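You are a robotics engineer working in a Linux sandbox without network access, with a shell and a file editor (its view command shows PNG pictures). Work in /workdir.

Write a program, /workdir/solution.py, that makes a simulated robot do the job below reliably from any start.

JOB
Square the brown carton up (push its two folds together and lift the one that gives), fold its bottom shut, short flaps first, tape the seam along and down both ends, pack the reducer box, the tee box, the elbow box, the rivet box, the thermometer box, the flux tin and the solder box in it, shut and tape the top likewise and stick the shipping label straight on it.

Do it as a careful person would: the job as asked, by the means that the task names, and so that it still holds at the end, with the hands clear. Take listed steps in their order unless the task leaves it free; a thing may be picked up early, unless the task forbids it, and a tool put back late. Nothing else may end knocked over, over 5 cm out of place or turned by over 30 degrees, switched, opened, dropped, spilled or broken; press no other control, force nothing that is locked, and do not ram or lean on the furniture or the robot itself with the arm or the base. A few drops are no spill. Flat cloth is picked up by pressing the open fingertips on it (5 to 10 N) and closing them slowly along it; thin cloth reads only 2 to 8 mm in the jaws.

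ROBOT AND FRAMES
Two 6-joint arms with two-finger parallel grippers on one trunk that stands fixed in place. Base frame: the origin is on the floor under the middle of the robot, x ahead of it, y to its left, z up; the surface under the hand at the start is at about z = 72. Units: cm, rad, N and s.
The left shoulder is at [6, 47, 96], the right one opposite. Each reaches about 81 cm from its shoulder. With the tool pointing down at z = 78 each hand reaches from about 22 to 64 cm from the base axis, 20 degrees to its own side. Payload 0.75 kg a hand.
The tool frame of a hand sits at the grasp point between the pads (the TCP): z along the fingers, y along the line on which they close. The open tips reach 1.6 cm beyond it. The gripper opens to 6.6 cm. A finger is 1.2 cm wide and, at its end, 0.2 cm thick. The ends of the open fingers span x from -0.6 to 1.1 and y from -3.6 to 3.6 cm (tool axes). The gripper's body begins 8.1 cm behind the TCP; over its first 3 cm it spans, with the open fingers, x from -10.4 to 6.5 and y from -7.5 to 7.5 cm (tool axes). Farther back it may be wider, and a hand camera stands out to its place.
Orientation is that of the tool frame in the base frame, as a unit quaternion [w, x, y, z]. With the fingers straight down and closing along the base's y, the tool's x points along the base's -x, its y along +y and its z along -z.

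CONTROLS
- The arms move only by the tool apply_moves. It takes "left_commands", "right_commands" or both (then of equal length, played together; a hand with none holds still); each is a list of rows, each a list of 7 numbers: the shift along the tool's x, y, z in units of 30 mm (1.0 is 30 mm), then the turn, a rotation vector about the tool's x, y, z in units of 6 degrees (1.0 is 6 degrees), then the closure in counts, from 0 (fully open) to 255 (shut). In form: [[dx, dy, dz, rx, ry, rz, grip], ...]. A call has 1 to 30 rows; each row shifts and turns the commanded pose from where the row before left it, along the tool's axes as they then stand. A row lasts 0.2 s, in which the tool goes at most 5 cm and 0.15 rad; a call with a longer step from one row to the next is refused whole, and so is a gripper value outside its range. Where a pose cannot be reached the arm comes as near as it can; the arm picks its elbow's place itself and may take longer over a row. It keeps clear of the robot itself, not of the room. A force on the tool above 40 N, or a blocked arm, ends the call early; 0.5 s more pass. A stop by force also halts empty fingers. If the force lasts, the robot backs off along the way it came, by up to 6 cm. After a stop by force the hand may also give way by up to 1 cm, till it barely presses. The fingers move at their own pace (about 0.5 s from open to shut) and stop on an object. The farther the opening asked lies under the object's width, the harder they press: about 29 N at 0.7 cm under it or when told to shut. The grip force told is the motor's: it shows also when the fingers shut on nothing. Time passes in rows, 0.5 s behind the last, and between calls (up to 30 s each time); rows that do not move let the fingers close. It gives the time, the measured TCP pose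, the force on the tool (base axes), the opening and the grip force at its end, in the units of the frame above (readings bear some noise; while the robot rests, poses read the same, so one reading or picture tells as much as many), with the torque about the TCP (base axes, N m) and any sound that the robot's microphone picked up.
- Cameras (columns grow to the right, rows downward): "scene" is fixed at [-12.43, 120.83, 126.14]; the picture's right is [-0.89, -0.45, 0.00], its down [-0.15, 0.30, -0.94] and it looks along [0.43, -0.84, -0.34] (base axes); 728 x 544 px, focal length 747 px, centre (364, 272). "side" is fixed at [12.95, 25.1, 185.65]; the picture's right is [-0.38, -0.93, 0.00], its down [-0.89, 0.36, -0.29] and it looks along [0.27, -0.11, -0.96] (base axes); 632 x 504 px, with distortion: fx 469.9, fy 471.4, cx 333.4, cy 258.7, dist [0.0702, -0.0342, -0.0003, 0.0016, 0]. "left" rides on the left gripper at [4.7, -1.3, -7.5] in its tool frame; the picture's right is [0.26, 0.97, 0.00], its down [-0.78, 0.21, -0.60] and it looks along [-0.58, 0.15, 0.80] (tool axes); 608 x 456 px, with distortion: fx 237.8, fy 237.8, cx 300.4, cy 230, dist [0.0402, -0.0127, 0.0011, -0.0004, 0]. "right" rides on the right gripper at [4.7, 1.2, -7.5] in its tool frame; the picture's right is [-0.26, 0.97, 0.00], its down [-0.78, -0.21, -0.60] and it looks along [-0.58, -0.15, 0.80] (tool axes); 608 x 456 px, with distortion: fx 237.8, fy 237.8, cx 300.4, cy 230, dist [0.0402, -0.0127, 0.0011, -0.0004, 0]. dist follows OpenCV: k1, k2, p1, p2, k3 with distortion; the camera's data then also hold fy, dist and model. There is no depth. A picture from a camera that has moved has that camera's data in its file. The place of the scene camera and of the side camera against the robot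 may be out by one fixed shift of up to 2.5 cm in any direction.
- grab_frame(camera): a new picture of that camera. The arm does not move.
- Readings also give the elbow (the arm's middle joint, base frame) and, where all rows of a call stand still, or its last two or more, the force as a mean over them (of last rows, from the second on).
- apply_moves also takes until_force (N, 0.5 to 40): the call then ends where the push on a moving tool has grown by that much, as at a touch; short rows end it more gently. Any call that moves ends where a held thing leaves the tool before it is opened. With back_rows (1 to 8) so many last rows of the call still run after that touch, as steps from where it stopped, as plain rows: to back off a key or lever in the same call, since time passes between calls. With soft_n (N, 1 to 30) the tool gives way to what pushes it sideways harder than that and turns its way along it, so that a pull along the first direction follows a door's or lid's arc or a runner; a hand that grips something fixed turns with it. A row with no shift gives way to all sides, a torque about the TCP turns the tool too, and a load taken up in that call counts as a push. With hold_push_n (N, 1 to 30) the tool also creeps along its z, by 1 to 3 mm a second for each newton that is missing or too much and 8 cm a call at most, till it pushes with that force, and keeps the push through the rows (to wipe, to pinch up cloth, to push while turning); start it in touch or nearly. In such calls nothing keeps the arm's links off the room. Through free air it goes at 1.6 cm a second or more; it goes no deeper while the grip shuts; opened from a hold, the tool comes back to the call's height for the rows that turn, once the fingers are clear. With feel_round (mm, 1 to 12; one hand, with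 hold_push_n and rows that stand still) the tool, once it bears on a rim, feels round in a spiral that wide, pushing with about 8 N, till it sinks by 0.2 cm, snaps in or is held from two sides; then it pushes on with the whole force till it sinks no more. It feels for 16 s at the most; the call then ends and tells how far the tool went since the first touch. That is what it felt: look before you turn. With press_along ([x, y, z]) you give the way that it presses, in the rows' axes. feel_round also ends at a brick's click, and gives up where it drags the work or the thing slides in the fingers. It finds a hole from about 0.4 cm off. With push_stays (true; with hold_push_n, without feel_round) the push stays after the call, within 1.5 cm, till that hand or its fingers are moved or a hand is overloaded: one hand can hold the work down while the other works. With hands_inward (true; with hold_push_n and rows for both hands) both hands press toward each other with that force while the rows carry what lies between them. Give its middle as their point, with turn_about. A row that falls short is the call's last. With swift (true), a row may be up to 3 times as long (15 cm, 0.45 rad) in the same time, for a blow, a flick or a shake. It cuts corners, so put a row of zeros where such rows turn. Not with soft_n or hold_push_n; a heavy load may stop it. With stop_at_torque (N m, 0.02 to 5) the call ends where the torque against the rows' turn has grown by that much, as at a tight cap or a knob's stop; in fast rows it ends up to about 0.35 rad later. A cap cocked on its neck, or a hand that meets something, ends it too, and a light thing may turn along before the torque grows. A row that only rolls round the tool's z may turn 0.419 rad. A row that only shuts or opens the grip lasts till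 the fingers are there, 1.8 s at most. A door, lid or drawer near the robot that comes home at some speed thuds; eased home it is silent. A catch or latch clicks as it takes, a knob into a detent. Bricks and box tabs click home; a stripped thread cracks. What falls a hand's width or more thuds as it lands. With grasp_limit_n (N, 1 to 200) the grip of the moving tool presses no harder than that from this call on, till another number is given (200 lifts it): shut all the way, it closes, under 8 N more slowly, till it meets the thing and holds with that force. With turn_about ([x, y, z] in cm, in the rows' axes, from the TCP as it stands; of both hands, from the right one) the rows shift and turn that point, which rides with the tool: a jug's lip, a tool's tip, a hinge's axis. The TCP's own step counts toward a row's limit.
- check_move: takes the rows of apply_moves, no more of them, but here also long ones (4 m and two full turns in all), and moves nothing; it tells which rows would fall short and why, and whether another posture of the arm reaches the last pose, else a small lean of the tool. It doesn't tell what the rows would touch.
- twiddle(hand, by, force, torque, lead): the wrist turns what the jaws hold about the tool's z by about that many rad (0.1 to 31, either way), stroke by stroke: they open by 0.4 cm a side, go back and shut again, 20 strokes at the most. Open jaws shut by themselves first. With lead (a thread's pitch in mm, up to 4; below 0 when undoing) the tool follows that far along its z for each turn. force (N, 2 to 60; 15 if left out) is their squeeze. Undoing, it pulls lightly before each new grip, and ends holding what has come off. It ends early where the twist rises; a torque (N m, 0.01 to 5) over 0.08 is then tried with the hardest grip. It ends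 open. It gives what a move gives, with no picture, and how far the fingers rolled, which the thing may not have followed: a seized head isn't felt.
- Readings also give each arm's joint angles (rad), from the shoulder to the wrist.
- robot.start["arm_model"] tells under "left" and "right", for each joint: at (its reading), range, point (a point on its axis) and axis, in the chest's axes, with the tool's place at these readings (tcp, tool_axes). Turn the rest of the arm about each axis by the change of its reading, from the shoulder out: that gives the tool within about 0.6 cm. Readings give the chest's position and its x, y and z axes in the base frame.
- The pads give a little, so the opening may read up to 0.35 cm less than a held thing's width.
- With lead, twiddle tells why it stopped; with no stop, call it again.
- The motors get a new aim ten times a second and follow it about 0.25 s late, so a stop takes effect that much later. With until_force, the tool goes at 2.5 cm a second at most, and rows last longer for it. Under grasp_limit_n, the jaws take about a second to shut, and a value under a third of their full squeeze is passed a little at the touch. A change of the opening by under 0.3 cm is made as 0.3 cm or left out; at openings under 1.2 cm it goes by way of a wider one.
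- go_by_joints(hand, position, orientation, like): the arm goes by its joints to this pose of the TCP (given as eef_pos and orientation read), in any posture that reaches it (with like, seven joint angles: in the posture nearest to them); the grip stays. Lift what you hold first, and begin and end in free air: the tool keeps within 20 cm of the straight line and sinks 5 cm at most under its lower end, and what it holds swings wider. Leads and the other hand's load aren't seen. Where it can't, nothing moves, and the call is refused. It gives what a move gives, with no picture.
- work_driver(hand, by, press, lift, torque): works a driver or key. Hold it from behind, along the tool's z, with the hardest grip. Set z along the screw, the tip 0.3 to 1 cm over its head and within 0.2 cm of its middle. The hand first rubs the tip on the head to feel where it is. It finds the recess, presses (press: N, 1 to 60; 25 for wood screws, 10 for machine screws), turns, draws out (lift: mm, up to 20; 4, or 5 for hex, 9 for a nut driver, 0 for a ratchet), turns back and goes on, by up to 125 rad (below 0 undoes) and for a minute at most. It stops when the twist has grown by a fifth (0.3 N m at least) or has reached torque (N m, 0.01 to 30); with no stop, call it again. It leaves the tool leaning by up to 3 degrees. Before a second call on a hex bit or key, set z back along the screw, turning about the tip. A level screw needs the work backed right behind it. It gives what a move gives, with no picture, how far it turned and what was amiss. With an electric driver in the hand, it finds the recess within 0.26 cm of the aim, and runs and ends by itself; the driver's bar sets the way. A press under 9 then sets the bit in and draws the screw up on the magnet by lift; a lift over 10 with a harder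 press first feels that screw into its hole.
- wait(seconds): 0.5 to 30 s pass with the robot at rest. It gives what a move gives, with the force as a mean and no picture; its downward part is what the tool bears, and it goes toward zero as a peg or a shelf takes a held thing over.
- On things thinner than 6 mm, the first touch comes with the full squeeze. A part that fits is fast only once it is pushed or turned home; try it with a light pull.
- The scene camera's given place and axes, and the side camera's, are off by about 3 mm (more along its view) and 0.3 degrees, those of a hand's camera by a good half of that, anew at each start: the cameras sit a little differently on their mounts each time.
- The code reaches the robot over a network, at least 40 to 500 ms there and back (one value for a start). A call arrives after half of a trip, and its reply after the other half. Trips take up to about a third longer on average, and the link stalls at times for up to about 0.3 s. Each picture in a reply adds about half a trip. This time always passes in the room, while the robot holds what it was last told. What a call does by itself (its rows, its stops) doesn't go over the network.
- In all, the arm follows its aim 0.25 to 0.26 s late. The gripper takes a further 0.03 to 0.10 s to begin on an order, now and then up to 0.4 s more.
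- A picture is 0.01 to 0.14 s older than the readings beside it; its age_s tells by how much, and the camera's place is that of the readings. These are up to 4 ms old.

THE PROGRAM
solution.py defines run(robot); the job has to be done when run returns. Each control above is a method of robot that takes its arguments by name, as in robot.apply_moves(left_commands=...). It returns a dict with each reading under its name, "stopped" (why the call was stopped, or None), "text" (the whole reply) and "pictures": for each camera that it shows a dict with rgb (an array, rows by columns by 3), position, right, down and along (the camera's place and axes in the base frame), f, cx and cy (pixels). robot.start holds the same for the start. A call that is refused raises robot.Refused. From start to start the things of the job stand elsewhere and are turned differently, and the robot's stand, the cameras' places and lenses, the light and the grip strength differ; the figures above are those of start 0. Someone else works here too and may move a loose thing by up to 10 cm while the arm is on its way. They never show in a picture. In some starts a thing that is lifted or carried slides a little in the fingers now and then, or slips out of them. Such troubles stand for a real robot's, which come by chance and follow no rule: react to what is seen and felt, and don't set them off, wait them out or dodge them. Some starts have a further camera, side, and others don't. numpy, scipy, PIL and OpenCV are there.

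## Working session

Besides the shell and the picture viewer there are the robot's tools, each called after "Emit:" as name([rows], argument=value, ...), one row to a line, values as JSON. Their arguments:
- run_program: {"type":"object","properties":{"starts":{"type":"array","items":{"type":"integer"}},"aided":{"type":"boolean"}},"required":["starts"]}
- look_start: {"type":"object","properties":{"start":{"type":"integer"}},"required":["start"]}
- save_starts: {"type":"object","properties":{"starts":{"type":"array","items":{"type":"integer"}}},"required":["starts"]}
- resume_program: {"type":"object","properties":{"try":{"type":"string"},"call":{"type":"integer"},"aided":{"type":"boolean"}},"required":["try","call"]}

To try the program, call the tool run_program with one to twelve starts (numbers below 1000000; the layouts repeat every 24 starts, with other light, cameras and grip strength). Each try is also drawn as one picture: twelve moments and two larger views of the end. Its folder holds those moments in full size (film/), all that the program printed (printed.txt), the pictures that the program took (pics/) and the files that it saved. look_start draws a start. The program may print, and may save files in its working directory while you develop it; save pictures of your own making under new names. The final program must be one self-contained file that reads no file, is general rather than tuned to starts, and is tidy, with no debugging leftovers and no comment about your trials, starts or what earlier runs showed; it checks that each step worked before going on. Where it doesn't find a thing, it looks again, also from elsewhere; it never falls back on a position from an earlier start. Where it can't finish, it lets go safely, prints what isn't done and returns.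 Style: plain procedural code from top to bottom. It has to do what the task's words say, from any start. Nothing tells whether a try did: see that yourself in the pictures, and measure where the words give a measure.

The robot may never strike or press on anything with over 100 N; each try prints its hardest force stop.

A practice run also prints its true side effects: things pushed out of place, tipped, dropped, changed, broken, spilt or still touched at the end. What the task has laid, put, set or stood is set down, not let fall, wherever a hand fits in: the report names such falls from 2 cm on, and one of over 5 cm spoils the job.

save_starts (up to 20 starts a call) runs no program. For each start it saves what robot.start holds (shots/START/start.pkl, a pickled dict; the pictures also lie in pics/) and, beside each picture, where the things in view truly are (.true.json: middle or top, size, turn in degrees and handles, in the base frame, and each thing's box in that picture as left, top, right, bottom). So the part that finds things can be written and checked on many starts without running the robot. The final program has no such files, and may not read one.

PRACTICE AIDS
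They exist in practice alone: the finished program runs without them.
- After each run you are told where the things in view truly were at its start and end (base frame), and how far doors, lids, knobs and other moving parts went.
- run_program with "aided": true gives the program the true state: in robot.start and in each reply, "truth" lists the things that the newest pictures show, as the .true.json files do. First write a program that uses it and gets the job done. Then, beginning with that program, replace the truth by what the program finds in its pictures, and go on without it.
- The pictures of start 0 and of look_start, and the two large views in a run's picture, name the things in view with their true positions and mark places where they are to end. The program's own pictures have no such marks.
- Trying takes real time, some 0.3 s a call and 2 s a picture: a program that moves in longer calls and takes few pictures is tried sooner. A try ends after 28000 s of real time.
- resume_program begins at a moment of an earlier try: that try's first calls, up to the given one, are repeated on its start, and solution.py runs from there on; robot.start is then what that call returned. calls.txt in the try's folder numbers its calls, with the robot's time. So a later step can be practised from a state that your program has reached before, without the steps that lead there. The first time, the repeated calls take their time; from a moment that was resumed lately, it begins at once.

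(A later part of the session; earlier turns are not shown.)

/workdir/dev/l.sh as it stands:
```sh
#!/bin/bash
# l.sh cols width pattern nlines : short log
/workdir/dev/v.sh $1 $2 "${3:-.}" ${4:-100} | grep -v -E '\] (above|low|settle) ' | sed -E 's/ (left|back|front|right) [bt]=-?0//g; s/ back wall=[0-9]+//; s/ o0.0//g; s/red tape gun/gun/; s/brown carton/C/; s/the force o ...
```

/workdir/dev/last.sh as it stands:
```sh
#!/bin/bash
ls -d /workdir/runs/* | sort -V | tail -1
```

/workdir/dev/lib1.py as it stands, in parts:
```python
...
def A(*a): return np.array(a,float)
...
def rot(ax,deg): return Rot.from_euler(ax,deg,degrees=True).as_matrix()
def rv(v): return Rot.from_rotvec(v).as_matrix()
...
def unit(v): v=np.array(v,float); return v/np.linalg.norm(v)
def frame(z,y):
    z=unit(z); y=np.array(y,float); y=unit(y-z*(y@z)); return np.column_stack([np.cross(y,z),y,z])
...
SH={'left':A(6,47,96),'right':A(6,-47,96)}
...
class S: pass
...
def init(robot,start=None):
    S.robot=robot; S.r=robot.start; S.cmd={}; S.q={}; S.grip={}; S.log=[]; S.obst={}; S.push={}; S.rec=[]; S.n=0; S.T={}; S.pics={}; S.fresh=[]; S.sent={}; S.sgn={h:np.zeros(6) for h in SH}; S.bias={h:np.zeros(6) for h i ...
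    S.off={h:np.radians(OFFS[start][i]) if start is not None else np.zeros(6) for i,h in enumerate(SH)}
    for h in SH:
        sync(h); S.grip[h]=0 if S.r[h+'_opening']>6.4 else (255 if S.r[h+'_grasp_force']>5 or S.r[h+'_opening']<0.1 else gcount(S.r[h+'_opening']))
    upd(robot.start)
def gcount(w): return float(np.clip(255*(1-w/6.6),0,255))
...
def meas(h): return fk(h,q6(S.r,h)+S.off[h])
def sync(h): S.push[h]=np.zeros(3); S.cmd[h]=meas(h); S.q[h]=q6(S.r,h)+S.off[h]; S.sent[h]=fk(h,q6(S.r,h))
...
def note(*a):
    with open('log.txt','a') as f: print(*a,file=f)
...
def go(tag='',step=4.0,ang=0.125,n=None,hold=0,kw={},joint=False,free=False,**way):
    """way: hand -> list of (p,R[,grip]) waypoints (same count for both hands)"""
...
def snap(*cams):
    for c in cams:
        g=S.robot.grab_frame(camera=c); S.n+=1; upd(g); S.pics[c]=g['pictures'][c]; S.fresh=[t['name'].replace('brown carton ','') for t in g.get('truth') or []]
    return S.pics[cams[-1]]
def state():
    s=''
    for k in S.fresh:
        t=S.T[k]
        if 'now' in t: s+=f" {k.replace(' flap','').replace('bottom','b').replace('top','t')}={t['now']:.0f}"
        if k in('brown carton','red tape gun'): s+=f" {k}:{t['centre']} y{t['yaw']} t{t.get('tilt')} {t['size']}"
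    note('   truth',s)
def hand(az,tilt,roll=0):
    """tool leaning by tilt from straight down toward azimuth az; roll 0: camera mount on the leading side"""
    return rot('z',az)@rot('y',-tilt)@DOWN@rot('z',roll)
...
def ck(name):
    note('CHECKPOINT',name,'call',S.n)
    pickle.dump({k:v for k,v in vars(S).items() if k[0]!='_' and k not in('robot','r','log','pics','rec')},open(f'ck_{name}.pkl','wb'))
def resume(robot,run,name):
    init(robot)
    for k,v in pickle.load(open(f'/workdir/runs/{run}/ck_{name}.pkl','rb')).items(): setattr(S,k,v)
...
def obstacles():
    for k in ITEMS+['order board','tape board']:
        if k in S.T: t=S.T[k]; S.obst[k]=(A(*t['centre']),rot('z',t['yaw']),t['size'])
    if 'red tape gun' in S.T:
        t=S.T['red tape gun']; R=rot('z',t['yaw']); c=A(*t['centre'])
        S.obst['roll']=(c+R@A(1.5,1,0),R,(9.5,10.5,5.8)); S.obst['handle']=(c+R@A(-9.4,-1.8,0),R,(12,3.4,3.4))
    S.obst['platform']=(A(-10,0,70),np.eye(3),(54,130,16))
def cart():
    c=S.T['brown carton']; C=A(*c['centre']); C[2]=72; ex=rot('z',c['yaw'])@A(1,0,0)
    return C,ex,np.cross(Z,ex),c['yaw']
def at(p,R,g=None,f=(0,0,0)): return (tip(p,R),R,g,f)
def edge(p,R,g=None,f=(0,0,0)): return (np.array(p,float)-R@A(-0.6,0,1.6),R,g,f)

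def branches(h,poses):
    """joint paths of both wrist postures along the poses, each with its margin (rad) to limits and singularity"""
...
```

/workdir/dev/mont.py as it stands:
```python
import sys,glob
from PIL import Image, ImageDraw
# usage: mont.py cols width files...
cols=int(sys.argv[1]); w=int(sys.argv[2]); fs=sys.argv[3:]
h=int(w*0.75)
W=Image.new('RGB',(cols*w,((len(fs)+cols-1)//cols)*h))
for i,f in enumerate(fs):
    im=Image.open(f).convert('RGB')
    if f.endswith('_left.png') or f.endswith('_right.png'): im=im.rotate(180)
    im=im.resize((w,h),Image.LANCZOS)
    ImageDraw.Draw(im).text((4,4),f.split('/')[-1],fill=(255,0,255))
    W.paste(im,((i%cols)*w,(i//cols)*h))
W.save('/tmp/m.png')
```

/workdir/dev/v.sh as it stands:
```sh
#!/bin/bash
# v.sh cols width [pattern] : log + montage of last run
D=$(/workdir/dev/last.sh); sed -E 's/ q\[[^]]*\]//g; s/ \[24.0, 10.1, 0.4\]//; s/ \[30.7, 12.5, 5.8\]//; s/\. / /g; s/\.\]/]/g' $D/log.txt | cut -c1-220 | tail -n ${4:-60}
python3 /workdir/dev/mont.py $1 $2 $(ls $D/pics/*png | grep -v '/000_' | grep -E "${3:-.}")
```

View /tmp/m.png

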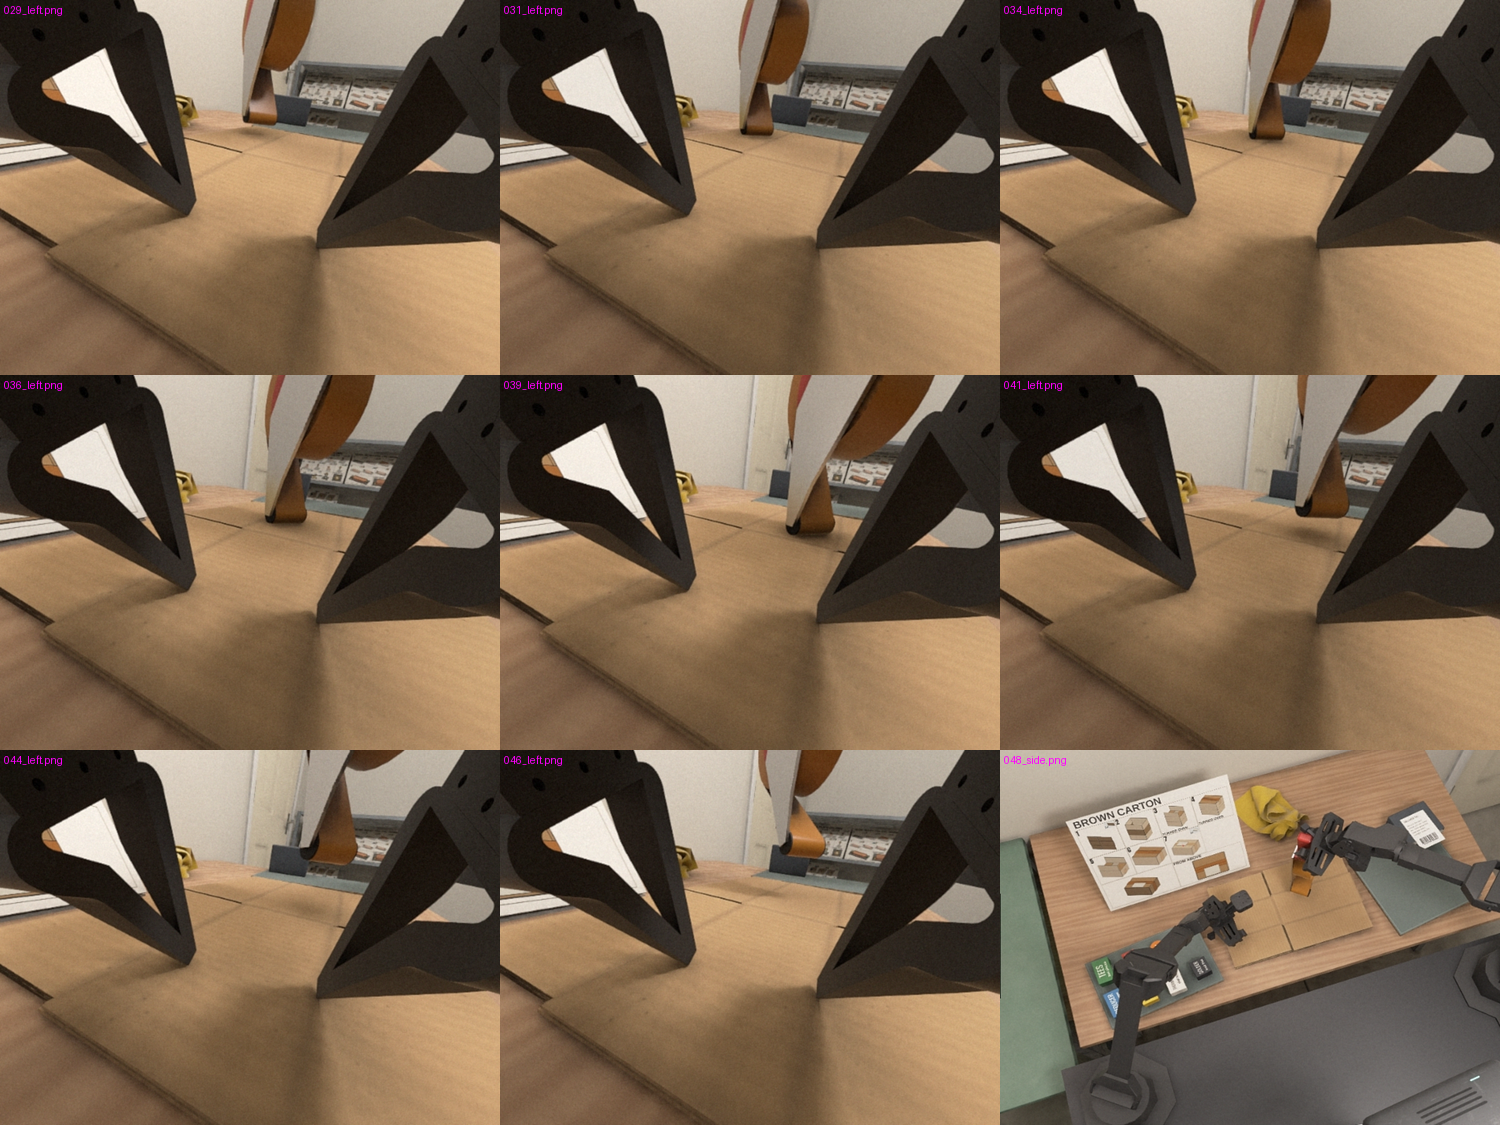

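```bash
cd /workdir
cut -c1-230 runs/017_start8/log.txt | sed -E 's/ q\[[^]]*\]//g' | tail -22; tail -4 runs/017_start8/calls.txt; python3 dev/mont.py 3 500 $(ls runs/017_start8/pics/*scene.png | tail -5) $(ls runs/017_start8/pics/*side.png | tail -1)
```

```text
   truth  brown carton:[39.9, -3.4, 72.2] y-90.0 t0 [24.0, 10.1, 0.4] left b=26 right wall=89 left wall=89 right b=-0 back b=0 back wall=91 right t=0
[38 60] back l p[29. 10.6 82.9] d[0.1 0.2 -0.6] a1 F[2. -2. -6.] o0.0
   truth  brown carton:[40.0, -3.4, 72.2] y-90.0 t0 [24.0, 10.1, 0.4] left b=10 right wall=89 left wall=89 right b=-0 back wall=91 right t=0 back b=0
[40 64] fold60 l p[31.5 5.4 82.9] d[0. 0.3 -0.6] a1 F[-4. 7. 4.] o0.0
   truth  brown carton:[40.4, -3.3, 72.2] y-91.0 t0 [24.0, 10.1, 0.4] left b=51 right wall=88 left wall=88 back b=0 right b=-0 back wall=92 front b=0
[42 68] back l p[29. 10.6 82.8] d[0.1 0.1 -0.7] a1 F[2. -2. -6.] o0.0
   truth  brown carton:[40.4, -3.3, 72.2] y-91.0 t0 [24.0, 10.1, 0.4] left b=24 right wall=88 right b=-0 left wall=88 back wall=92 right t=0 back b=0
[44 73] fold90 l p[34.5 4.6 82.9] d[0.2 0.5 -0.6] a1 F[-6. 10. 3.] o0.0
   truth  brown carton:[42.4, -3.7, 72.2] y-98.0 t0 [24.0, 10.1, 0.4] left b=60 right wall=87 left wall=87 back b=0 right b=-0 front b=0 back wall=93
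[46 78] back l p[29.1 10.8 82.9] d[0.2 0.3 -0.6] a1 F[2. -2. -5.] o0.0
   truth  brown carton:[42.3, -3.7, 72.2] y-98.0 t0 [24.0, 10.1, 0.4] left b=29 right wall=88 right b=-0 back wall=92 right t=0 left wall=88 back b=0
[48 83] fold110 l p[36.5 4.7 83.3] d[0.3 0.3 -0.2] a1 F[-2. 4. 3.] o0.0
   truth  brown carton:[45.5, -2.0, 72.3] y-109.0 t2 [24.0, 10.1, 0.4] left b=34 back b=0 right wall=81 front b=-4 right b=-0 left wall=81 back wall=99
[50 88] back l p[29.1 10.7 83. ] d[0.1 0.2 -0.5] a1 F[2. -2. -5.] o0.0
   truth  brown carton:[45.5, -2.0, 72.3] y-109.0 t2 [24.0, 10.1, 0.4] right wall=81 right b=-0 left b=34 back wall=99 right t=0 back b=0 front b=-4
[52 94] fold130 l p[37.9 5.5 83.1] d[-0. 0.1 -0.4] a1 F[-2. 3. 3.] o0.0
   truth  brown carton:[46.2, -1.5, 72.3] y-111.0 t2 [24.0, 10.1, 0.4] left b=34 back b=0 right wall=81 front b=-4 right b=-0 left wall=81 back wall=99
[54 99] back l p[29.2 10.7 83. ] d[0.2 0.3 -0.5] a1 F[2. -2. -4.] o0.0
   truth  brown carton:[46.2, -1.5, 72.3] y-111.0 t2 [24.0, 10.1, 0.4] right wall=81 right b=-0 left b=34 right t=0 back wall=99 back b=0 front b=-4
CHECKPOINT folded call 55
[56 102] release r p[38.3 -20.4 92.4] d[-0.2 -0.3 -0.1] a1 F[5. 3. -3.] o2.5
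   truth  brown carton:[46.2, -1.5, 72.3] y-111.0 t2 [24.0, 10.1, 0.4] left b=34 right wall=81 back b=0 right b=-0 front b=-4 right t=0 back wall=99
55 99.8 s grab_frame
56 101.7 s apply_moves
57 102.1 s grab_frame
58 102.7 s grab_frame
```

View /tmp/m.png

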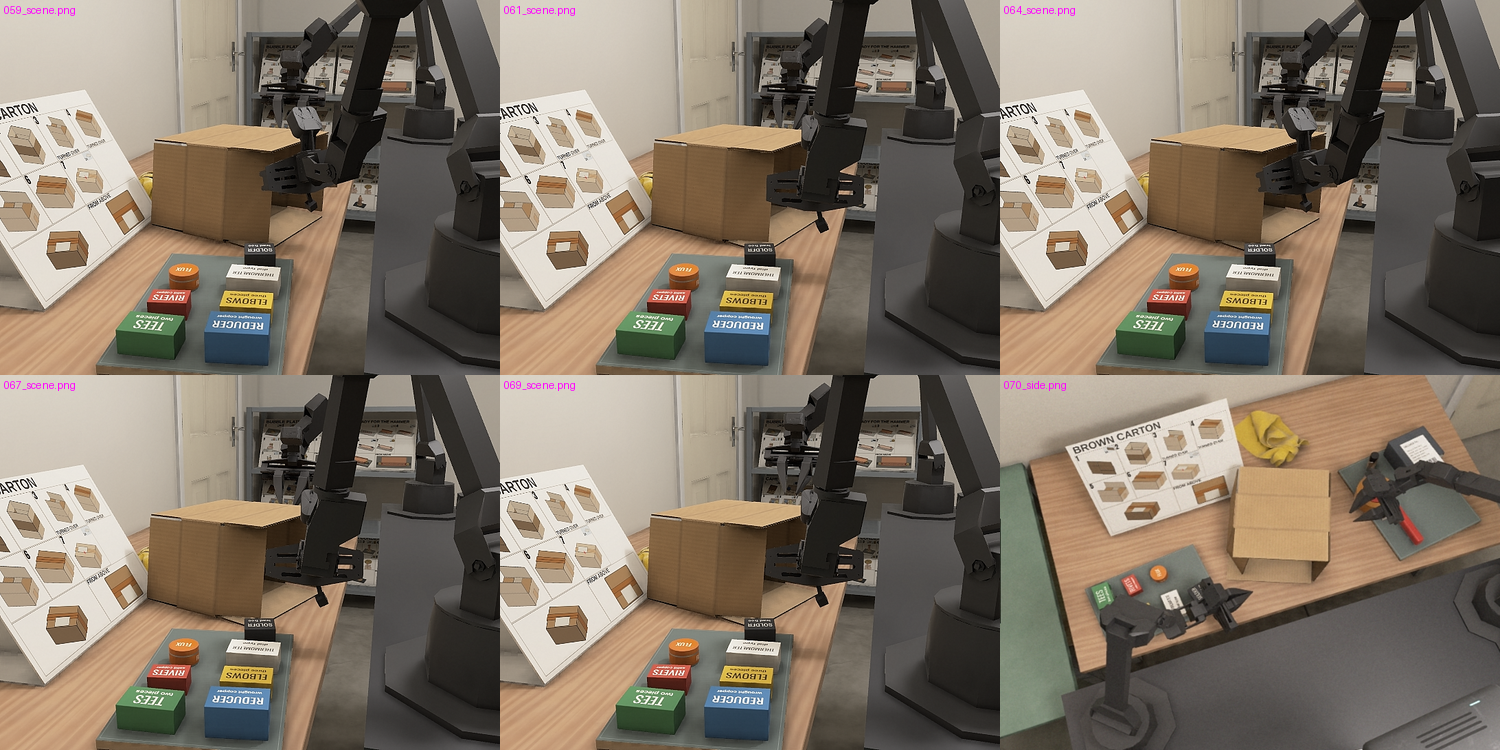

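```bash
cd /workdir; cat >> dev/lib1.py <<'EOF'
def boxpose():
    """centre of the tube and its axes (long, toward the top, toward the back wall)"""
    c=S.T['brown carton']; C=A(*c['centre']); ex=rot('z',c['yaw'])@A(1,0,0); d=A(*S.T['inside']['centre' if 'centre' in S.T['inside'] else 'top'])-C
    d-=ex*(d@ex); n=rv(-ex*np.arctan2(4.4,8.6))@unit(d)
    return C+8.675*n,np.column_stack([ex,np.cross(n,ex),n])
def wallhand(inward,w,gam=50):
    """tool whose fingertips' line lies in a wall; w: the way the fingers point within the wall"""
    g=np.radians(gam); return frame(np.sin(g)*inward+np.cos(g)*w,np.cross(inward,w)*-1)
def plan(**paths):
    """paths: hand -> poses; picks the wrist posture with most room and gives its first joint angles"""
    out={}
    for h,P in paths.items():
        b=branches(h,P); note('   plan',h,[round(x[0],2) for x in b])
        good=[x for x in b if x[0]>min(0.25,b[0][0]-1e-9)]
        out[h]=min(good,key=lambda x:np.abs(x[1][0]-S.q[h]).sum())[1][0]
    return out
EOF
python3 - <<'EOF'
import json,glob
d=json.load(open('/workdir/shots/8/pics/000_side.true.json')) if glob.glob('/workdir/shots/8/pics/000_side.true.json') else None
print(glob.glob('/workdir/shots/8/*'),glob.glob('/workdir/shots/8/pics/*')[:5])
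for t in (d if isinstance(d,list) else d.get('things',d)):
    if 'carton' in t['name']: print(t)
exec(open('/workdir/dev/lib1.py').read())
print(wallhand(A(0,-1,0),-Z).round(2),hand(-90,50).round(2))
EOF
```

```text
['/workdir/shots/8/start.pkl', '/workdir/shots/8/pics'] ['/workdir/shots/8/pics/000_scene.png', '/workdir/shots/8/pics/000_left.json', '/workdir/shots/8/pics/000_left.png', '/workdir/shots/8/pics/000_side.true.json', '/workdir/shots/8/pics/000_scene.json']
{'name': 'brown carton', 'centre': [45.4, 2.7, 72.2], 'size': [24.0, 10.1, 0.4], 'yaw': -90.0, 'tilt': 0, 'foot_top_z': [72.0, 72.3]}
{'name': 'brown carton inside', 'top': [41.0, 2.7, 80.8], 'size': [22.8, 15.8], 'yaw': -90.0}
{'name': 'brown carton front bottom flap', 'centre': [36.1, 2.7, 72.2], 'handles': [[32.6, 6.6, 72.2]], 'moves': 'turns', 'axis': [0.0, 1.0, 0.0], 'pivot': [40.4, 2.7, 72.2], 'now': 0.0, 'shut_open': [90.0, 0.0], 'box': [294, 241, 396, 300]}
{'name': 'brown carton left bottom flap', 'centre': [36.4, 6.2, 72.9], 'handles': [[33.0, 3.5, 73.0]], 'moves': 'turns', 'axis': [0.0, -1.0, 0.03], 'pivot': [40.8, 6.2, 72.9], 'now': 0.0, 'shut_open': [90.0, 0.0], 'box': [282, 240, 366, 299]}
{'name': 'brown carton back bottom flap', 'centre': [36.1, -14.3, 73.2], 'handles': [[32.6, -18.2, 73.2]], 'moves': 'turns', 'axis': [0.0, -1.0, 0.0], 'pivot': [40.4, -14.3, 73.2], 'now': 0.0, 'shut_open': [90.0, 0.0], 'box': [356, 208, 470, 275]}
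{'name': 'brown carton left wall', 'centre': [45.4, 6.2, 72.9], 'moves': 'turns', 'axis': [-1.0, 0.0, 0.0], 'pivot': [45.4, -2.3, 73.0], 'now': 2.0, 'shut_open': [90.0, 0.0], 'box': [268, 205, 353, 264]}
{'name': 'brown carton back wall', 'centre': [45.5, -14.3, 73.2], 'moves': 'turns', 'axis': [-1.0, 0.0, 0.0], 'pivot': [45.5, -26.3, 73.0], 'now': 178.0, 'shut_open': [90.0, 0.0], 'box': [350, 190, 456, 241]}
[[ 0.   -1.    0.  ]
 [-0.64  0.   -0.77]
 [ 0.77  0.   -0.64]] [[-0.    1.    0.  ]
 [ 0.64  0.   -0.77]
 [-0.77  0.   -0.64]]
```

```bash
cd /workdir; sed -i 's/np.cross(inward,w)\*-1)/np.cross(inward,w))/' dev/lib1.py
cat > dev/e9.py <<'EOF'
def run(robot):
    resume(robot,'017_start8','folded'); S.n=58; S.r=robot.start
    for h in SH: sync(h)
    snap('side'); O,B=boxpose(); ex,ey,n=B.T; yaw=S.T['brown carton']['yaw']; note(O,B)
    RLb=B.T@wallhand(ex,unit(ey-n)); RR=hand(yaw+180,50)
    def L(O,B,out=0,f=0): return edge(O-(12.35+out)*B[:,0],B@RLb,0,f*B[:,0])
    def R_(O,B,out=0,f=0): return edge(O+(12.35+out)*B[:,0],hand(np.degrees(np.arctan2(B[1,0],B[0,0]))+180,50),255,-f*B[:,0])
    B1=rot('z',-90); O1=A(40,-4,83)
    path=[(O+1.5*Z,B),(O1,B1)]
    for th in (15,30,45,60,75,90):
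        t=np.radians(th); path.append((A(40,-4,72+max(13.55*np.sin(t)+8.85*np.cos(t),16.2*(th>57))+1.5),B1@rot('x',-th)))
    B2=B1@rot('x',-90)
    path+=[(A(40,-4,87),B2),(A(40,-4,85.55),B2)]
    q=plan(left=[L(O+6*Z,B,3),L(O,B)]+[L(*p) for p in path],right=[R_(O+6*Z,B,4),R_(O,B)]+[R_(*p) for p in path])
    go('back',left=(S.cmd['left'][0]+A(-3,3,0),))
    go('up',left=(S.cmd['left'][0]+A(-2,8,14),),right=(S.cmd['right'][0]+A(0,-4,4),))
    go('above',joint=q,free=True,left=L(O+8*Z,B,3),right=R_(O+6*Z,B,4))
    go('low',free=True,left=L(O,B,2),right=R_(O,B,3)); snap('scene'); state()
    go('in',step=0.7,left=[L(O,B,0.5),L(O,B,0,6)],right=[R_(O,B,0.7),R_(O,B,0,6)]); snap('scene'); state()
    for i,j in ((0,2),(2,5),(5,8),(8,10)):
        go('carry',step=2,ang=0.1,left=[L(*p,0,6) for p in path[i:j]],right=[R_(*p,0,6) for p in path[i:j]]); snap('scene'); state()
    ck('stood')
    go('out',step=1,left=L(*path[-1],3),right=R_(*path[-1],3)); snap('scene','side'); state()
    ck('free')
EOF
cat dev/lib1.py dev/e9.py > solution.py
```

```text
(no output)
```

Emit:
resume_program(try="017_start8", call=58, aided=true)

```text
start 8: the program ran to its end; ended at 129 s after 19 calls; force stops 0; side effects: none; picture: runs/023_start8/film.png
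truly, at the start (base frame, cm): brown carton middle [45.4, 2.7, 72.2], turned -90.0 degrees; reducer box middle [32.1, 45.3, 75.2], turned 9.0 degrees; brown carton inside top [41.0, 2.7, 80.8], turned -90.0 degrees; tee box middle [42.4, 46.7, 74.8], turned 4.0 degrees; elbow box middle [33.1, 37.6, 74.6], turned 8.0 degrees; rivet box middle [43.5, 39.0, 74.5], turned 11.0 degrees; thermometer box middle [34.2, 29.9, 74.7], turned 5.0 degrees; flux tin middle [44.5, 31.2, 74.6], turned 7.0 degrees; solder box middle [35.2, 22.1, 75.0], turned 10.0 degrees; shipping label middle [54.9, -49.4, 80.7], turned -80.0 degrees; brown carton front bottom flap middle [36.1, 2.7, 72.2], turned to 0.0 degrees (shut 90.0, open 0.0); brown carton left bottom flap middle [36.4, 6.2, 72.9], turned to 0.0 degrees (shut 90.0, open 0.0); brown carton back bottom flap middle [36.1, -14.3, 73.2], turned to 0.0 degrees (shut 90.0, open 0.0); brown carton left wall middle [45.4, 6.2, 72.9], turned to 2.0 degrees (shut 90.0, open 0.0); order board middle [38.8, 34.4, 72.6], turned 7.0 degrees; brown carton back wall middle [45.5, -14.3, 73.2], turned to 178.0 degrees (shut 90.0, open 0.0)
truly, at the end (base frame, cm): brown carton middle [41.4, -1.2, 72.5], turned -91.0 degrees; reducer box middle [32.1, 45.3, 75.2], turned 9.0 degrees; tee box middle [42.4, 46.7, 74.8], turned 4.0 degrees; elbow box middle [33.1, 37.6, 74.6], turned 8.0 degrees; rivet box middle [43.5, 39.0, 74.5], turned 11.0 degrees; thermometer box middle [34.2, 29.9, 74.7], turned 5.0 degrees; flux tin middle [44.5, 31.2, 74.6], turned 7.0 degrees; solder box middle [35.1, 22.6, 75.0], turned 16.0 degrees; shipping label middle [54.9, -49.4, 80.7], turned -80.0 degrees; brown carton left wall middle [41.9, 8.7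, 80.9], turned to 74.0 degrees (shut 90.0, open 0.0); brown carton right wall middle [41.7, -15.7, 80.8], turned to 74.0 degrees (shut 90.0, open 0.0); brown carton right bottom flap middle [32.7, -15.6, 81.2], turned to 0.0 degrees (shut 90.0, open 0.0); brown carton left bottom flap middle [33.4, 6.7, 80.7], turned to 29.6 degrees (shut 90.0, open 0.0); brown carton left top flap middle [50.9, 8.6, 80.4], turned to 0.5 degrees (shut 90.0, open 0.0); brown carton right top flap middle [50.7, -15.8, 80.3], turned to 0.1 degrees (shut 90.0, open 0.0); brown carton back wall middle [42.2, -5.8, 89.2], turned to 106.0 degrees (shut 90.0, open 0.0)
truly, parts that move: brown carton front bottom flap turns from 90 (shut) to 0 (open) degrees: 0 at the start, -3.6 to 0.1 on the way, -3.6 at the end; brown carton left bottom flap turns from 90 (shut) to 0 (open) degrees: 0 at the start, 0 to 59.6 on the way, 29.6 at the end; brown carton back bottom flap turns from 90 (shut) to 0 (open) degrees: 0 at the start, 0 to 0 on the way, 0 at the end; brown carton left wall turns from 90 (shut) to 0 (open) degrees: 2 at the start, 2 to 90.3 on the way, 74 at the end; brown carton back wall turns from 90 (shut) to 0 (open) degrees: 178 at the start, 89.7 to 178 on the way, 106 at the end; brown carton right wall turns from 90 (shut) to 0 (open) degrees: 88.8 at the start, 70.4 to 90.3 on the way, 74 at the end; brown carton left top flap turns from 90 (shut) to 0 (open) degrees: 0 at the start, 0 to 0.7 on the way, 0.5 at the end; brown carton right bottom flap turns from 90 (shut) to 0 (open) degrees: -0 at the start, -0 to -0 on the way, 0 at the end
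```

```bash
cd /workdir; cat > dev/m.sh <<'EOF'
#!/bin/bash
# m.sh cols width pattern nlines : short log + montage of pictures taken by this run only
D=$(/workdir/dev/last.sh)
/workdir/dev/l.sh $1 $2 "${3:-.}" ${4:-100}
EOF
chmod +x dev/m.sh; dev/l.sh 4 400 'side|scene'; cat $(dev/last.sh)/printed.txt | tail
```

```text
[43.57 -0.49 80.5 ] [[-0.36  0.88 -0.3 ]
 [-0.93 -0.34  0.12]
 [ 0    0.33  0.95]]
   plan left [np.float64(0.41), np.float64(-1.99)]
   plan right [np.float64(0.74), np.float64(0.5)]
[60 105] back l p[26 13.7 83.3] d[-0.1 -0.1 0.2] a0 F[2 -2 -6]
[61 107] up l p[23.8 21.9 97.3] d[-0.3 0.2 0.2] a1 F[4 -2 -3] r p[38.3 -24.7 96.6] d[-0 -0.2 0.2] a1 F[0 1 -4] o2.5
   truth  C:[46.2, -1.5, 72.3] y-111.0 t2 right wall=81 left wall=81 left b=34
[65 114] in l p[48 12.4 80.7] d[-0.1 -0.3 -0 ] a0 F[1 5 3] o6.6 r p[38.6 -13.6 81 ] d[-0 -0 -0] a0 F[-4 -8 2]
   truth  C:[46.3, -1.2, 72.9] y-111.0 t3 right wall=81 left wall=81 left b=31 left t=1
[67 117] carry l p[38.8 9.5 83.1] d[-0.8 -0.4 -0.3] a2 F[3 -1 -6] o6.6 r p[39.6 -17.6 83.5] d[-0.4 0.3 -0.1] a1 F[-4 -4 2]
   truth  C:[40.9, -3.3, 75.0] y-87.0 t11 left wall=81 right wall=81 left b=31 left t=1
[69 120] carry l p[39.2 9.1 90.2] d[-0.8 -0.8 0.3] a1 F[-5 5 0] o6.6 r p[39.3 -17.4 89.6] d[-0.7 0.5 -0.3] a2 F[0 0 -4]
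   truth  C:[37.8, -1.6, 79.7] y-87.0 t35 left wall=74 left b=31 right wall=74 left t=1
[71 124] carry l p[39.7 9.1 90.4] d[-0.7 -0.9 0.3] a1 F[-6 6 2] o6.6 r p[39.4 -17.5 90 ] d[-0.6 0.5 -0.3] a1 F[0 -2 -5]
   truth  C:[39.3, -2.1, 77.8] y-84.0 t21 right wall=70 left wall=70 left b=31
[73 126] carry l p[40.1 9.2 86.4] d[-0.3 -0.7 0.5] a1 F[-2 2 4] o6.6 r p[39.4 -17.6 85.9] d[-0.6 0.4 -0.2] a1 F[0 -2 2]
   truth  C:[41.5, -2.2, 74.0] y-89.0 t8 right wall=71 left wall=71 left b=30
CHECKPOINT stood call 74
[75 128] out l p[40.4 13.1 85.5] d[0 0.1 -0.5] a1 F[6 -3 -4] o6.6 r p[39.7 -21 85.7] d[-0.3 -0 -0.4] a1 F[4 3 -4]
   truth  C:[41.4, -1.2, 72.5] y-91.0 t3 left wall=74 right wall=74 left b=30
CHECKPOINT free call 77
```

View /tmp/m.png

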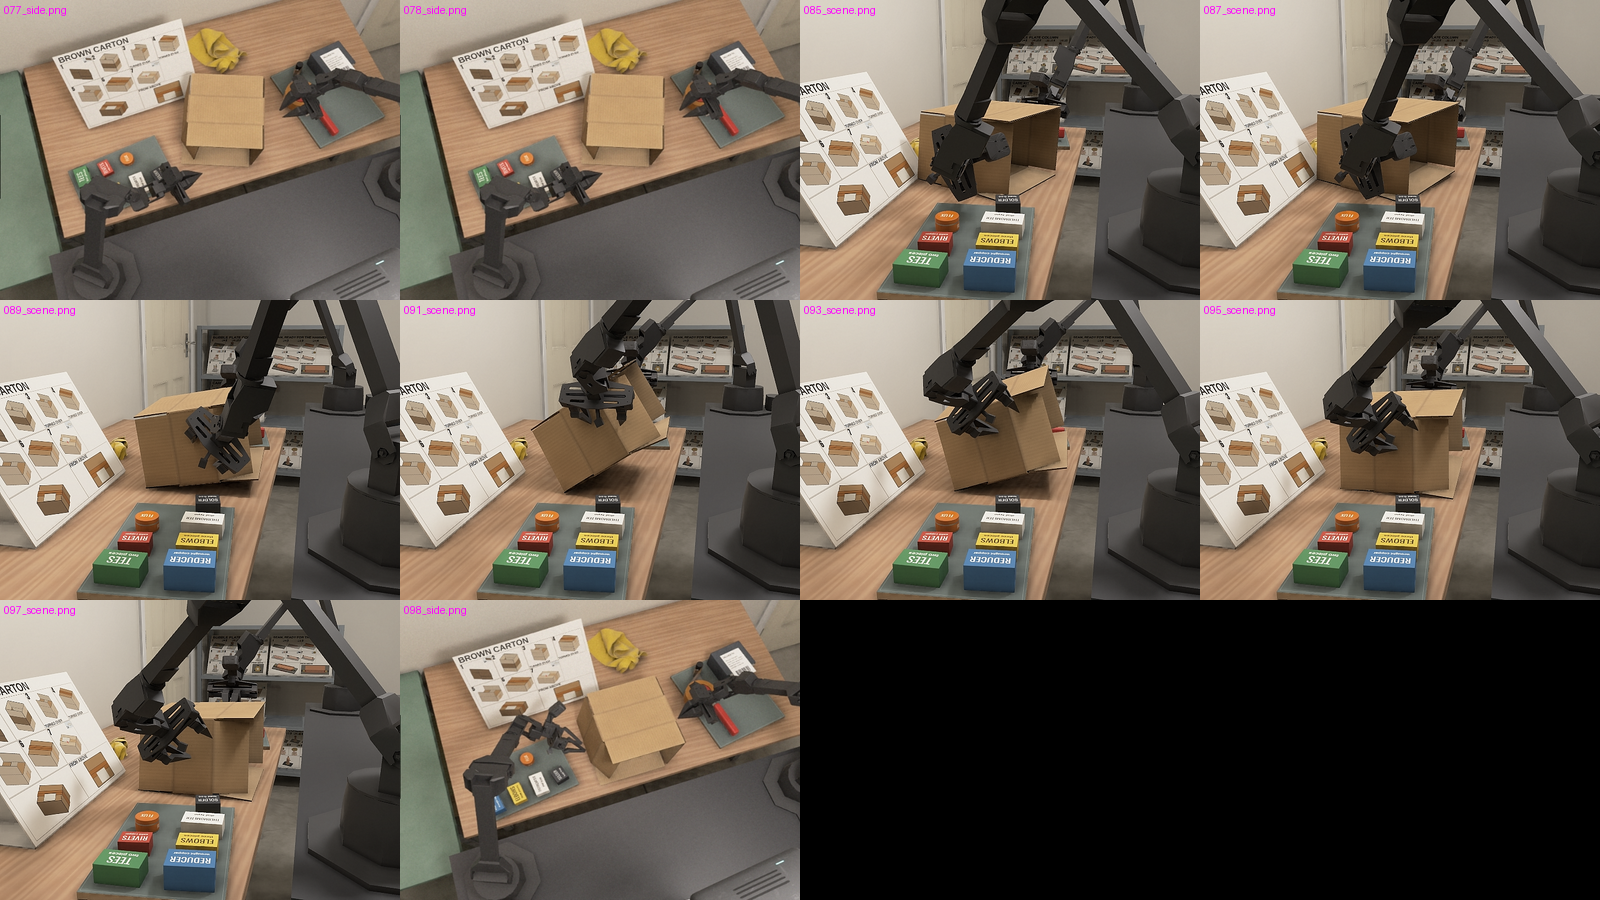

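```bash
cd /workdir; cat >> dev/lib1.py <<'EOF'
def again(robot,start,n):
    init(robot,start); S.n=n; snap('side'); obstacles()
EOF
cat > dev/e10.py <<'EOF'
def run(robot):
    again(robot,8,41)
    C,ex,ey,yaw=cart()
    p,R=S.cmd['right']; RR=hand(yaw+150,20)
    go('off',step=1.5,right=[(p+1*ex+3*Z,R),at(C+2*ex+21*Z,RR,gcount(4))]); snap('scene'); state()
    C,ex,ey,yaw=cart(); w=np.radians(S.T['left wall']['now']); sh=17*np.cos(w)
    go('press',step=0.6,right=[at(C+sh*ex+(0.75+17*np.sin(w))*Z,RR),at(C+sh*ex+(0.75+17*np.sin(w))*Z,RR,None,-4*Z),at(C+17.8*Z,RR,None,-10*Z-3*ex)]); snap('scene'); state()
    ck('pinned')
    C,ex,ey,yaw=cart()
    H=C-12.35*ex-4.7*ey+10*Z
    def P(a,r): a=np.radians(a); return H+r*(-ey*np.cos(a)+ex*np.sin(a))
    def L(b): return at(P(b,6),hand(yaw+10+b*0.55,75))
    go('to',step=1,left=L(50))
    for a in (80,100,125):
        go(f'fold{a}',step=1,left=[L(b) for b in range(50,a+1,10)]+[L(a)]); snap('scene'); state()
        go('back',step=1,left=[L(b) for b in range(a-10,19,-10)]); snap('scene'); state()
    ck('folded')
    robot.wait(seconds=20); S.n+=1; snap('scene'); state()
    go('out',step=1.5,left=[at(P(30,11),hand(yaw+60,75)),at(C-6*ex-12*ey+10*Z,hand(yaw+60,75)),at(C+9*ex-10.7*ey+10*Z,hand(yaw+60,75))]); snap('scene'); state()
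    go('outward',step=1,left=at(C+15.5*ex-9.7*ey+10*Z,hand(yaw+60,75))); snap('scene'); state()
    go('back',step=1,left=at(C+9*ex-10.7*ey+10*Z,hand(yaw+60,75))); snap('scene'); state()
    p,R=meas('right')
    go('release',step=1,right=(p+3*Z,R)); snap('scene'); state()
EOF
cat dev/lib1.py dev/e10.py > solution.py
```

```text
(no output)
```

Emit:
resume_program(try="017_start8", call=41, aided=true)

```text
start 8: the program ran to its end; ended at 129 s after 28 calls; force stops 0; side effects: none; picture: runs/024_start8/film.png
truly, at the start (base frame, cm): brown carton middle [45.4, 2.7, 72.2], turned -90.0 degrees; reducer box middle [32.1, 45.3, 75.2], turned 9.0 degrees; brown carton inside top [41.0, 2.7, 80.8], turned -90.0 degrees; tee box middle [42.4, 46.7, 74.8], turned 4.0 degrees; elbow box middle [33.1, 37.6, 74.6], turned 8.0 degrees; rivet box middle [43.5, 39.0, 74.5], turned 11.0 degrees; thermometer box middle [34.2, 29.9, 74.7], turned 5.0 degrees; flux tin middle [44.5, 31.2, 74.6], turned 7.0 degrees; solder box middle [35.2, 22.1, 75.0], turned 10.0 degrees; shipping label middle [54.9, -49.4, 80.7], turned -80.0 degrees; brown carton front bottom flap middle [36.1, 2.7, 72.2], turned to 0.0 degrees (shut 90.0, open 0.0); brown carton left bottom flap middle [36.4, 6.2, 72.9], turned to 0.0 degrees (shut 90.0, open 0.0); brown carton back bottom flap middle [36.1, -14.3, 73.2], turned to 0.0 degrees (shut 90.0, open 0.0); brown carton left wall middle [45.4, 6.2, 72.9], turned to 2.0 degrees (shut 90.0, open 0.0); order board middle [38.8, 34.4, 72.6], turned 7.0 degrees; brown carton back wall middle [45.5, -14.3, 73.2], turned to 178.0 degrees (shut 90.0, open 0.0)
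truly, at the end (base frame, cm): brown carton middle [42.5, -3.8, 72.2], turned -89.0 degrees; reducer box middle [32.1, 45.3, 75.2], turned 9.0 degrees; tee box middle [42.4, 46.7, 74.8], turned 4.0 degrees; elbow box middle [33.1, 37.6, 74.6], turned 8.0 degrees; rivet box middle [43.5, 39.0, 74.5], turned 11.0 degrees; thermometer box middle [34.2, 29.9, 74.7], turned 5.0 degrees; flux tin middle [44.5, 31.2, 74.6], turned 7.0 degrees; solder box middle [35.1, 22.6, 75.0], turned 16.0 degrees; shipping label middle [54.9, -49.4, 80.7], turned -80.0 degrees; brown carton back wall middle [42.6, -4.7, 89.5], turned to 93.1 degrees (shut 90.0, open 0.0); brown carton left bottom flap middle [35.3, 4.2, 80.7], turned to 56.7 degrees (shut 90.0, open 0.0); brown carton back bottom flap middle [33.2, -4.9, 89.7], turned to -1.2 degrees (shut 90.0, open 0.0); brown carton left wall middle [42.3, 7.9, 80.9], turned to 86.9 degrees (shut 90.0, open 0.0); brown carton back top flap middle [52.0, -4.5, 89.5], turned to 0.0 degrees (shut 90.0, open 0.0); brown carton front bottom flap middle [33.1, -4.0, 72.2], turned to -0.6 degrees (shut 90.0, open 0.0); brown carton right wall middle [42.8, -16.5, 80.9], turned to 86.9 degrees (shut 90.0, open 0.0)
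truly, parts that move: brown carton front bottom flap turns from 90 (shut) to 0 (open) degrees: 0 at the start, -4.4 to 0.1 on the way, -0.6 at the end; brown carton left bottom flap turns from 90 (shut) to 0 (open) degrees: 0 at the start, 0 to 107 on the way, 56.7 at the end; brown carton back bottom flap turns from 90 (shut) to 0 (open) degrees: 0 at the start, -2.9 to 0 on the way, -1.2 at the end; brown carton left wall turns from 90 (shut) to 0 (open) degrees: 2 at the start, 2 to 90.6 on the way, 86.9 at the end; brown carton back wall turns from 90 (shut) to 0 (open) degrees: 178 at the start, 89.4 to 178 on the way, 93.1 at the end; brown carton right wall turns from 90 (shut) to 0 (open) degrees: 88.8 at the start, 78.7 to 90.6 on the way, 86.9 at the end; brown carton left top flap turns from 90 (shut) to 0 (open) degrees: 0 at the start, 0 to 0 on the way, 0 at the end; brown carton right bottom flap turns from 90 (shut) to 0 (open) degrees: -0 at the start, -0 to -0 on the way, -0 at the end
```

```bash
cd /workdir; dev/l.sh 4 400 'scene'; cat $(dev/last.sh)/printed.txt | tail
```

```text
[43 69] off r p[39.4 -5.9 93.3] d[-0.7 -0.1 -1.2] a2 F[-5 -6 -0] o4.0
   truth  C:[41.2, -3.8, 72.4] y-93.0 t2 left b=31 left wall=79 front b=-4 right wall=79
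[45 73] press r p[40.5 -3.8 91.4] d[-0.4 0.5 0.1] a1 F[-3 -7 18] o4.0
   truth  C:[42.5, -4.0, 72.2] y-89.0 t0 left b=38 left wall=90 right wall=90
CHECKPOINT pinned call 46
[47 75] to l p[32.8 4.4 82.7] d[-0 -0.4 0.3] a0 F[-4 6 6]
[48 78] fold80 l p[35.2 2.7 82.6] d[-0.2 -0.5 0.2] a0 F[-4 5 5]
   truth  C:[42.5, -4.0, 72.2] y-89.0 t0 left b=78 left wall=90 right wall=90
[50 82] back l p[31.6 7.3 82.1] d[0.2 -0.2 -0.3] a1 F[3 -4 -5]
   truth  C:[42.5, -4.0, 72.2] y-89.0 t0 left b=40 left wall=90 right wall=90
[52 86] fold100 l p[36.9 2.3 82.5] d[-0.4 -0.7 0.1] a1 F[-4 5 4]
   truth  C:[42.5, -4.0, 72.2] y-89.0 t0 left b=95 left wall=90
[54 90] back l p[31.6 7.3 82.3] d[0.2 -0.2 -0.1] a0 F[3 -3 -5]
   truth  C:[42.5, -4.0, 72.2] y-89.0 t0 left b=49 left wall=90 right wall=90
[56 94] fold125 l p[38.2 2.2 82.4] d[-1.4 -1.5 -0 ] a2 F[-8 5 2]
   truth  C:[42.6, -4.0, 72.2] y-89.0 t0 left b=107 back b=-3 left wall=90
[58 99] back l p[31.7 6.9 82.2] d[0.2 -0.2 -0.2] a0 F[2 -3 -6]
   truth  C:[42.6, -4.0, 72.2] y-89.0 t0 left b=57 back b=-1 left wall=90 right wall=90
CHECKPOINT folded call 59
   truth  C:[42.6, -4.0, 72.2] y-89.0 t0 left b=57 back b=-1 left wall=91 right wall=91
[62 122] out l p[30.7 6 82.5] d[0 0 0] a0 F[0 -1 -4] SHORT n: row 2 (row 2: the arm would meet the robot's body; short by 0.8 cm and 0.07 rad)
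   truth  C:[42.6, -4.0, 72.2] y-89.0 t0 left b=57 back b=-1 left wall=91 right wall=91
   limit left [ 1.42  1.22  0.8   1.54 -0.87 -1.2 ]
[64 124] outward l p[30.9 4.6 83 ] d[0 0 0] a0 F[-2 4 3] SHORT n: row 2 (row 2: the arm would meet the robot's body; short by 0.8 cm and 0.017 rad)
   truth  C:[42.6, -4.0, 72.2] y-89.0 t0 left b=57 back b=-1 left wall=91 right wall=91
[66 126] back l p[31 4.6 83 ] d[0 0 0] a0 F[-2 3 2] SHORT n: row 1 (row 1: the arm would meet the robot's body; short by 1.2 cm and 0.035 rad)
   truth  C:[42.6, -4.0, 72.2] y-89.0 t0 left b=57 back b=-1 left wall=91 right wall=91
[68 128] release r p[39.9 -3.5 92.7] d[-0.6 -0.1 -1.7] a2 F[2 0 -4] o4.0
   truth  C:[42.5, -3.8, 72.2] y-89.0 t0 left b=57 back b=-1 left wall=87 front b=-1 right wall=87
```

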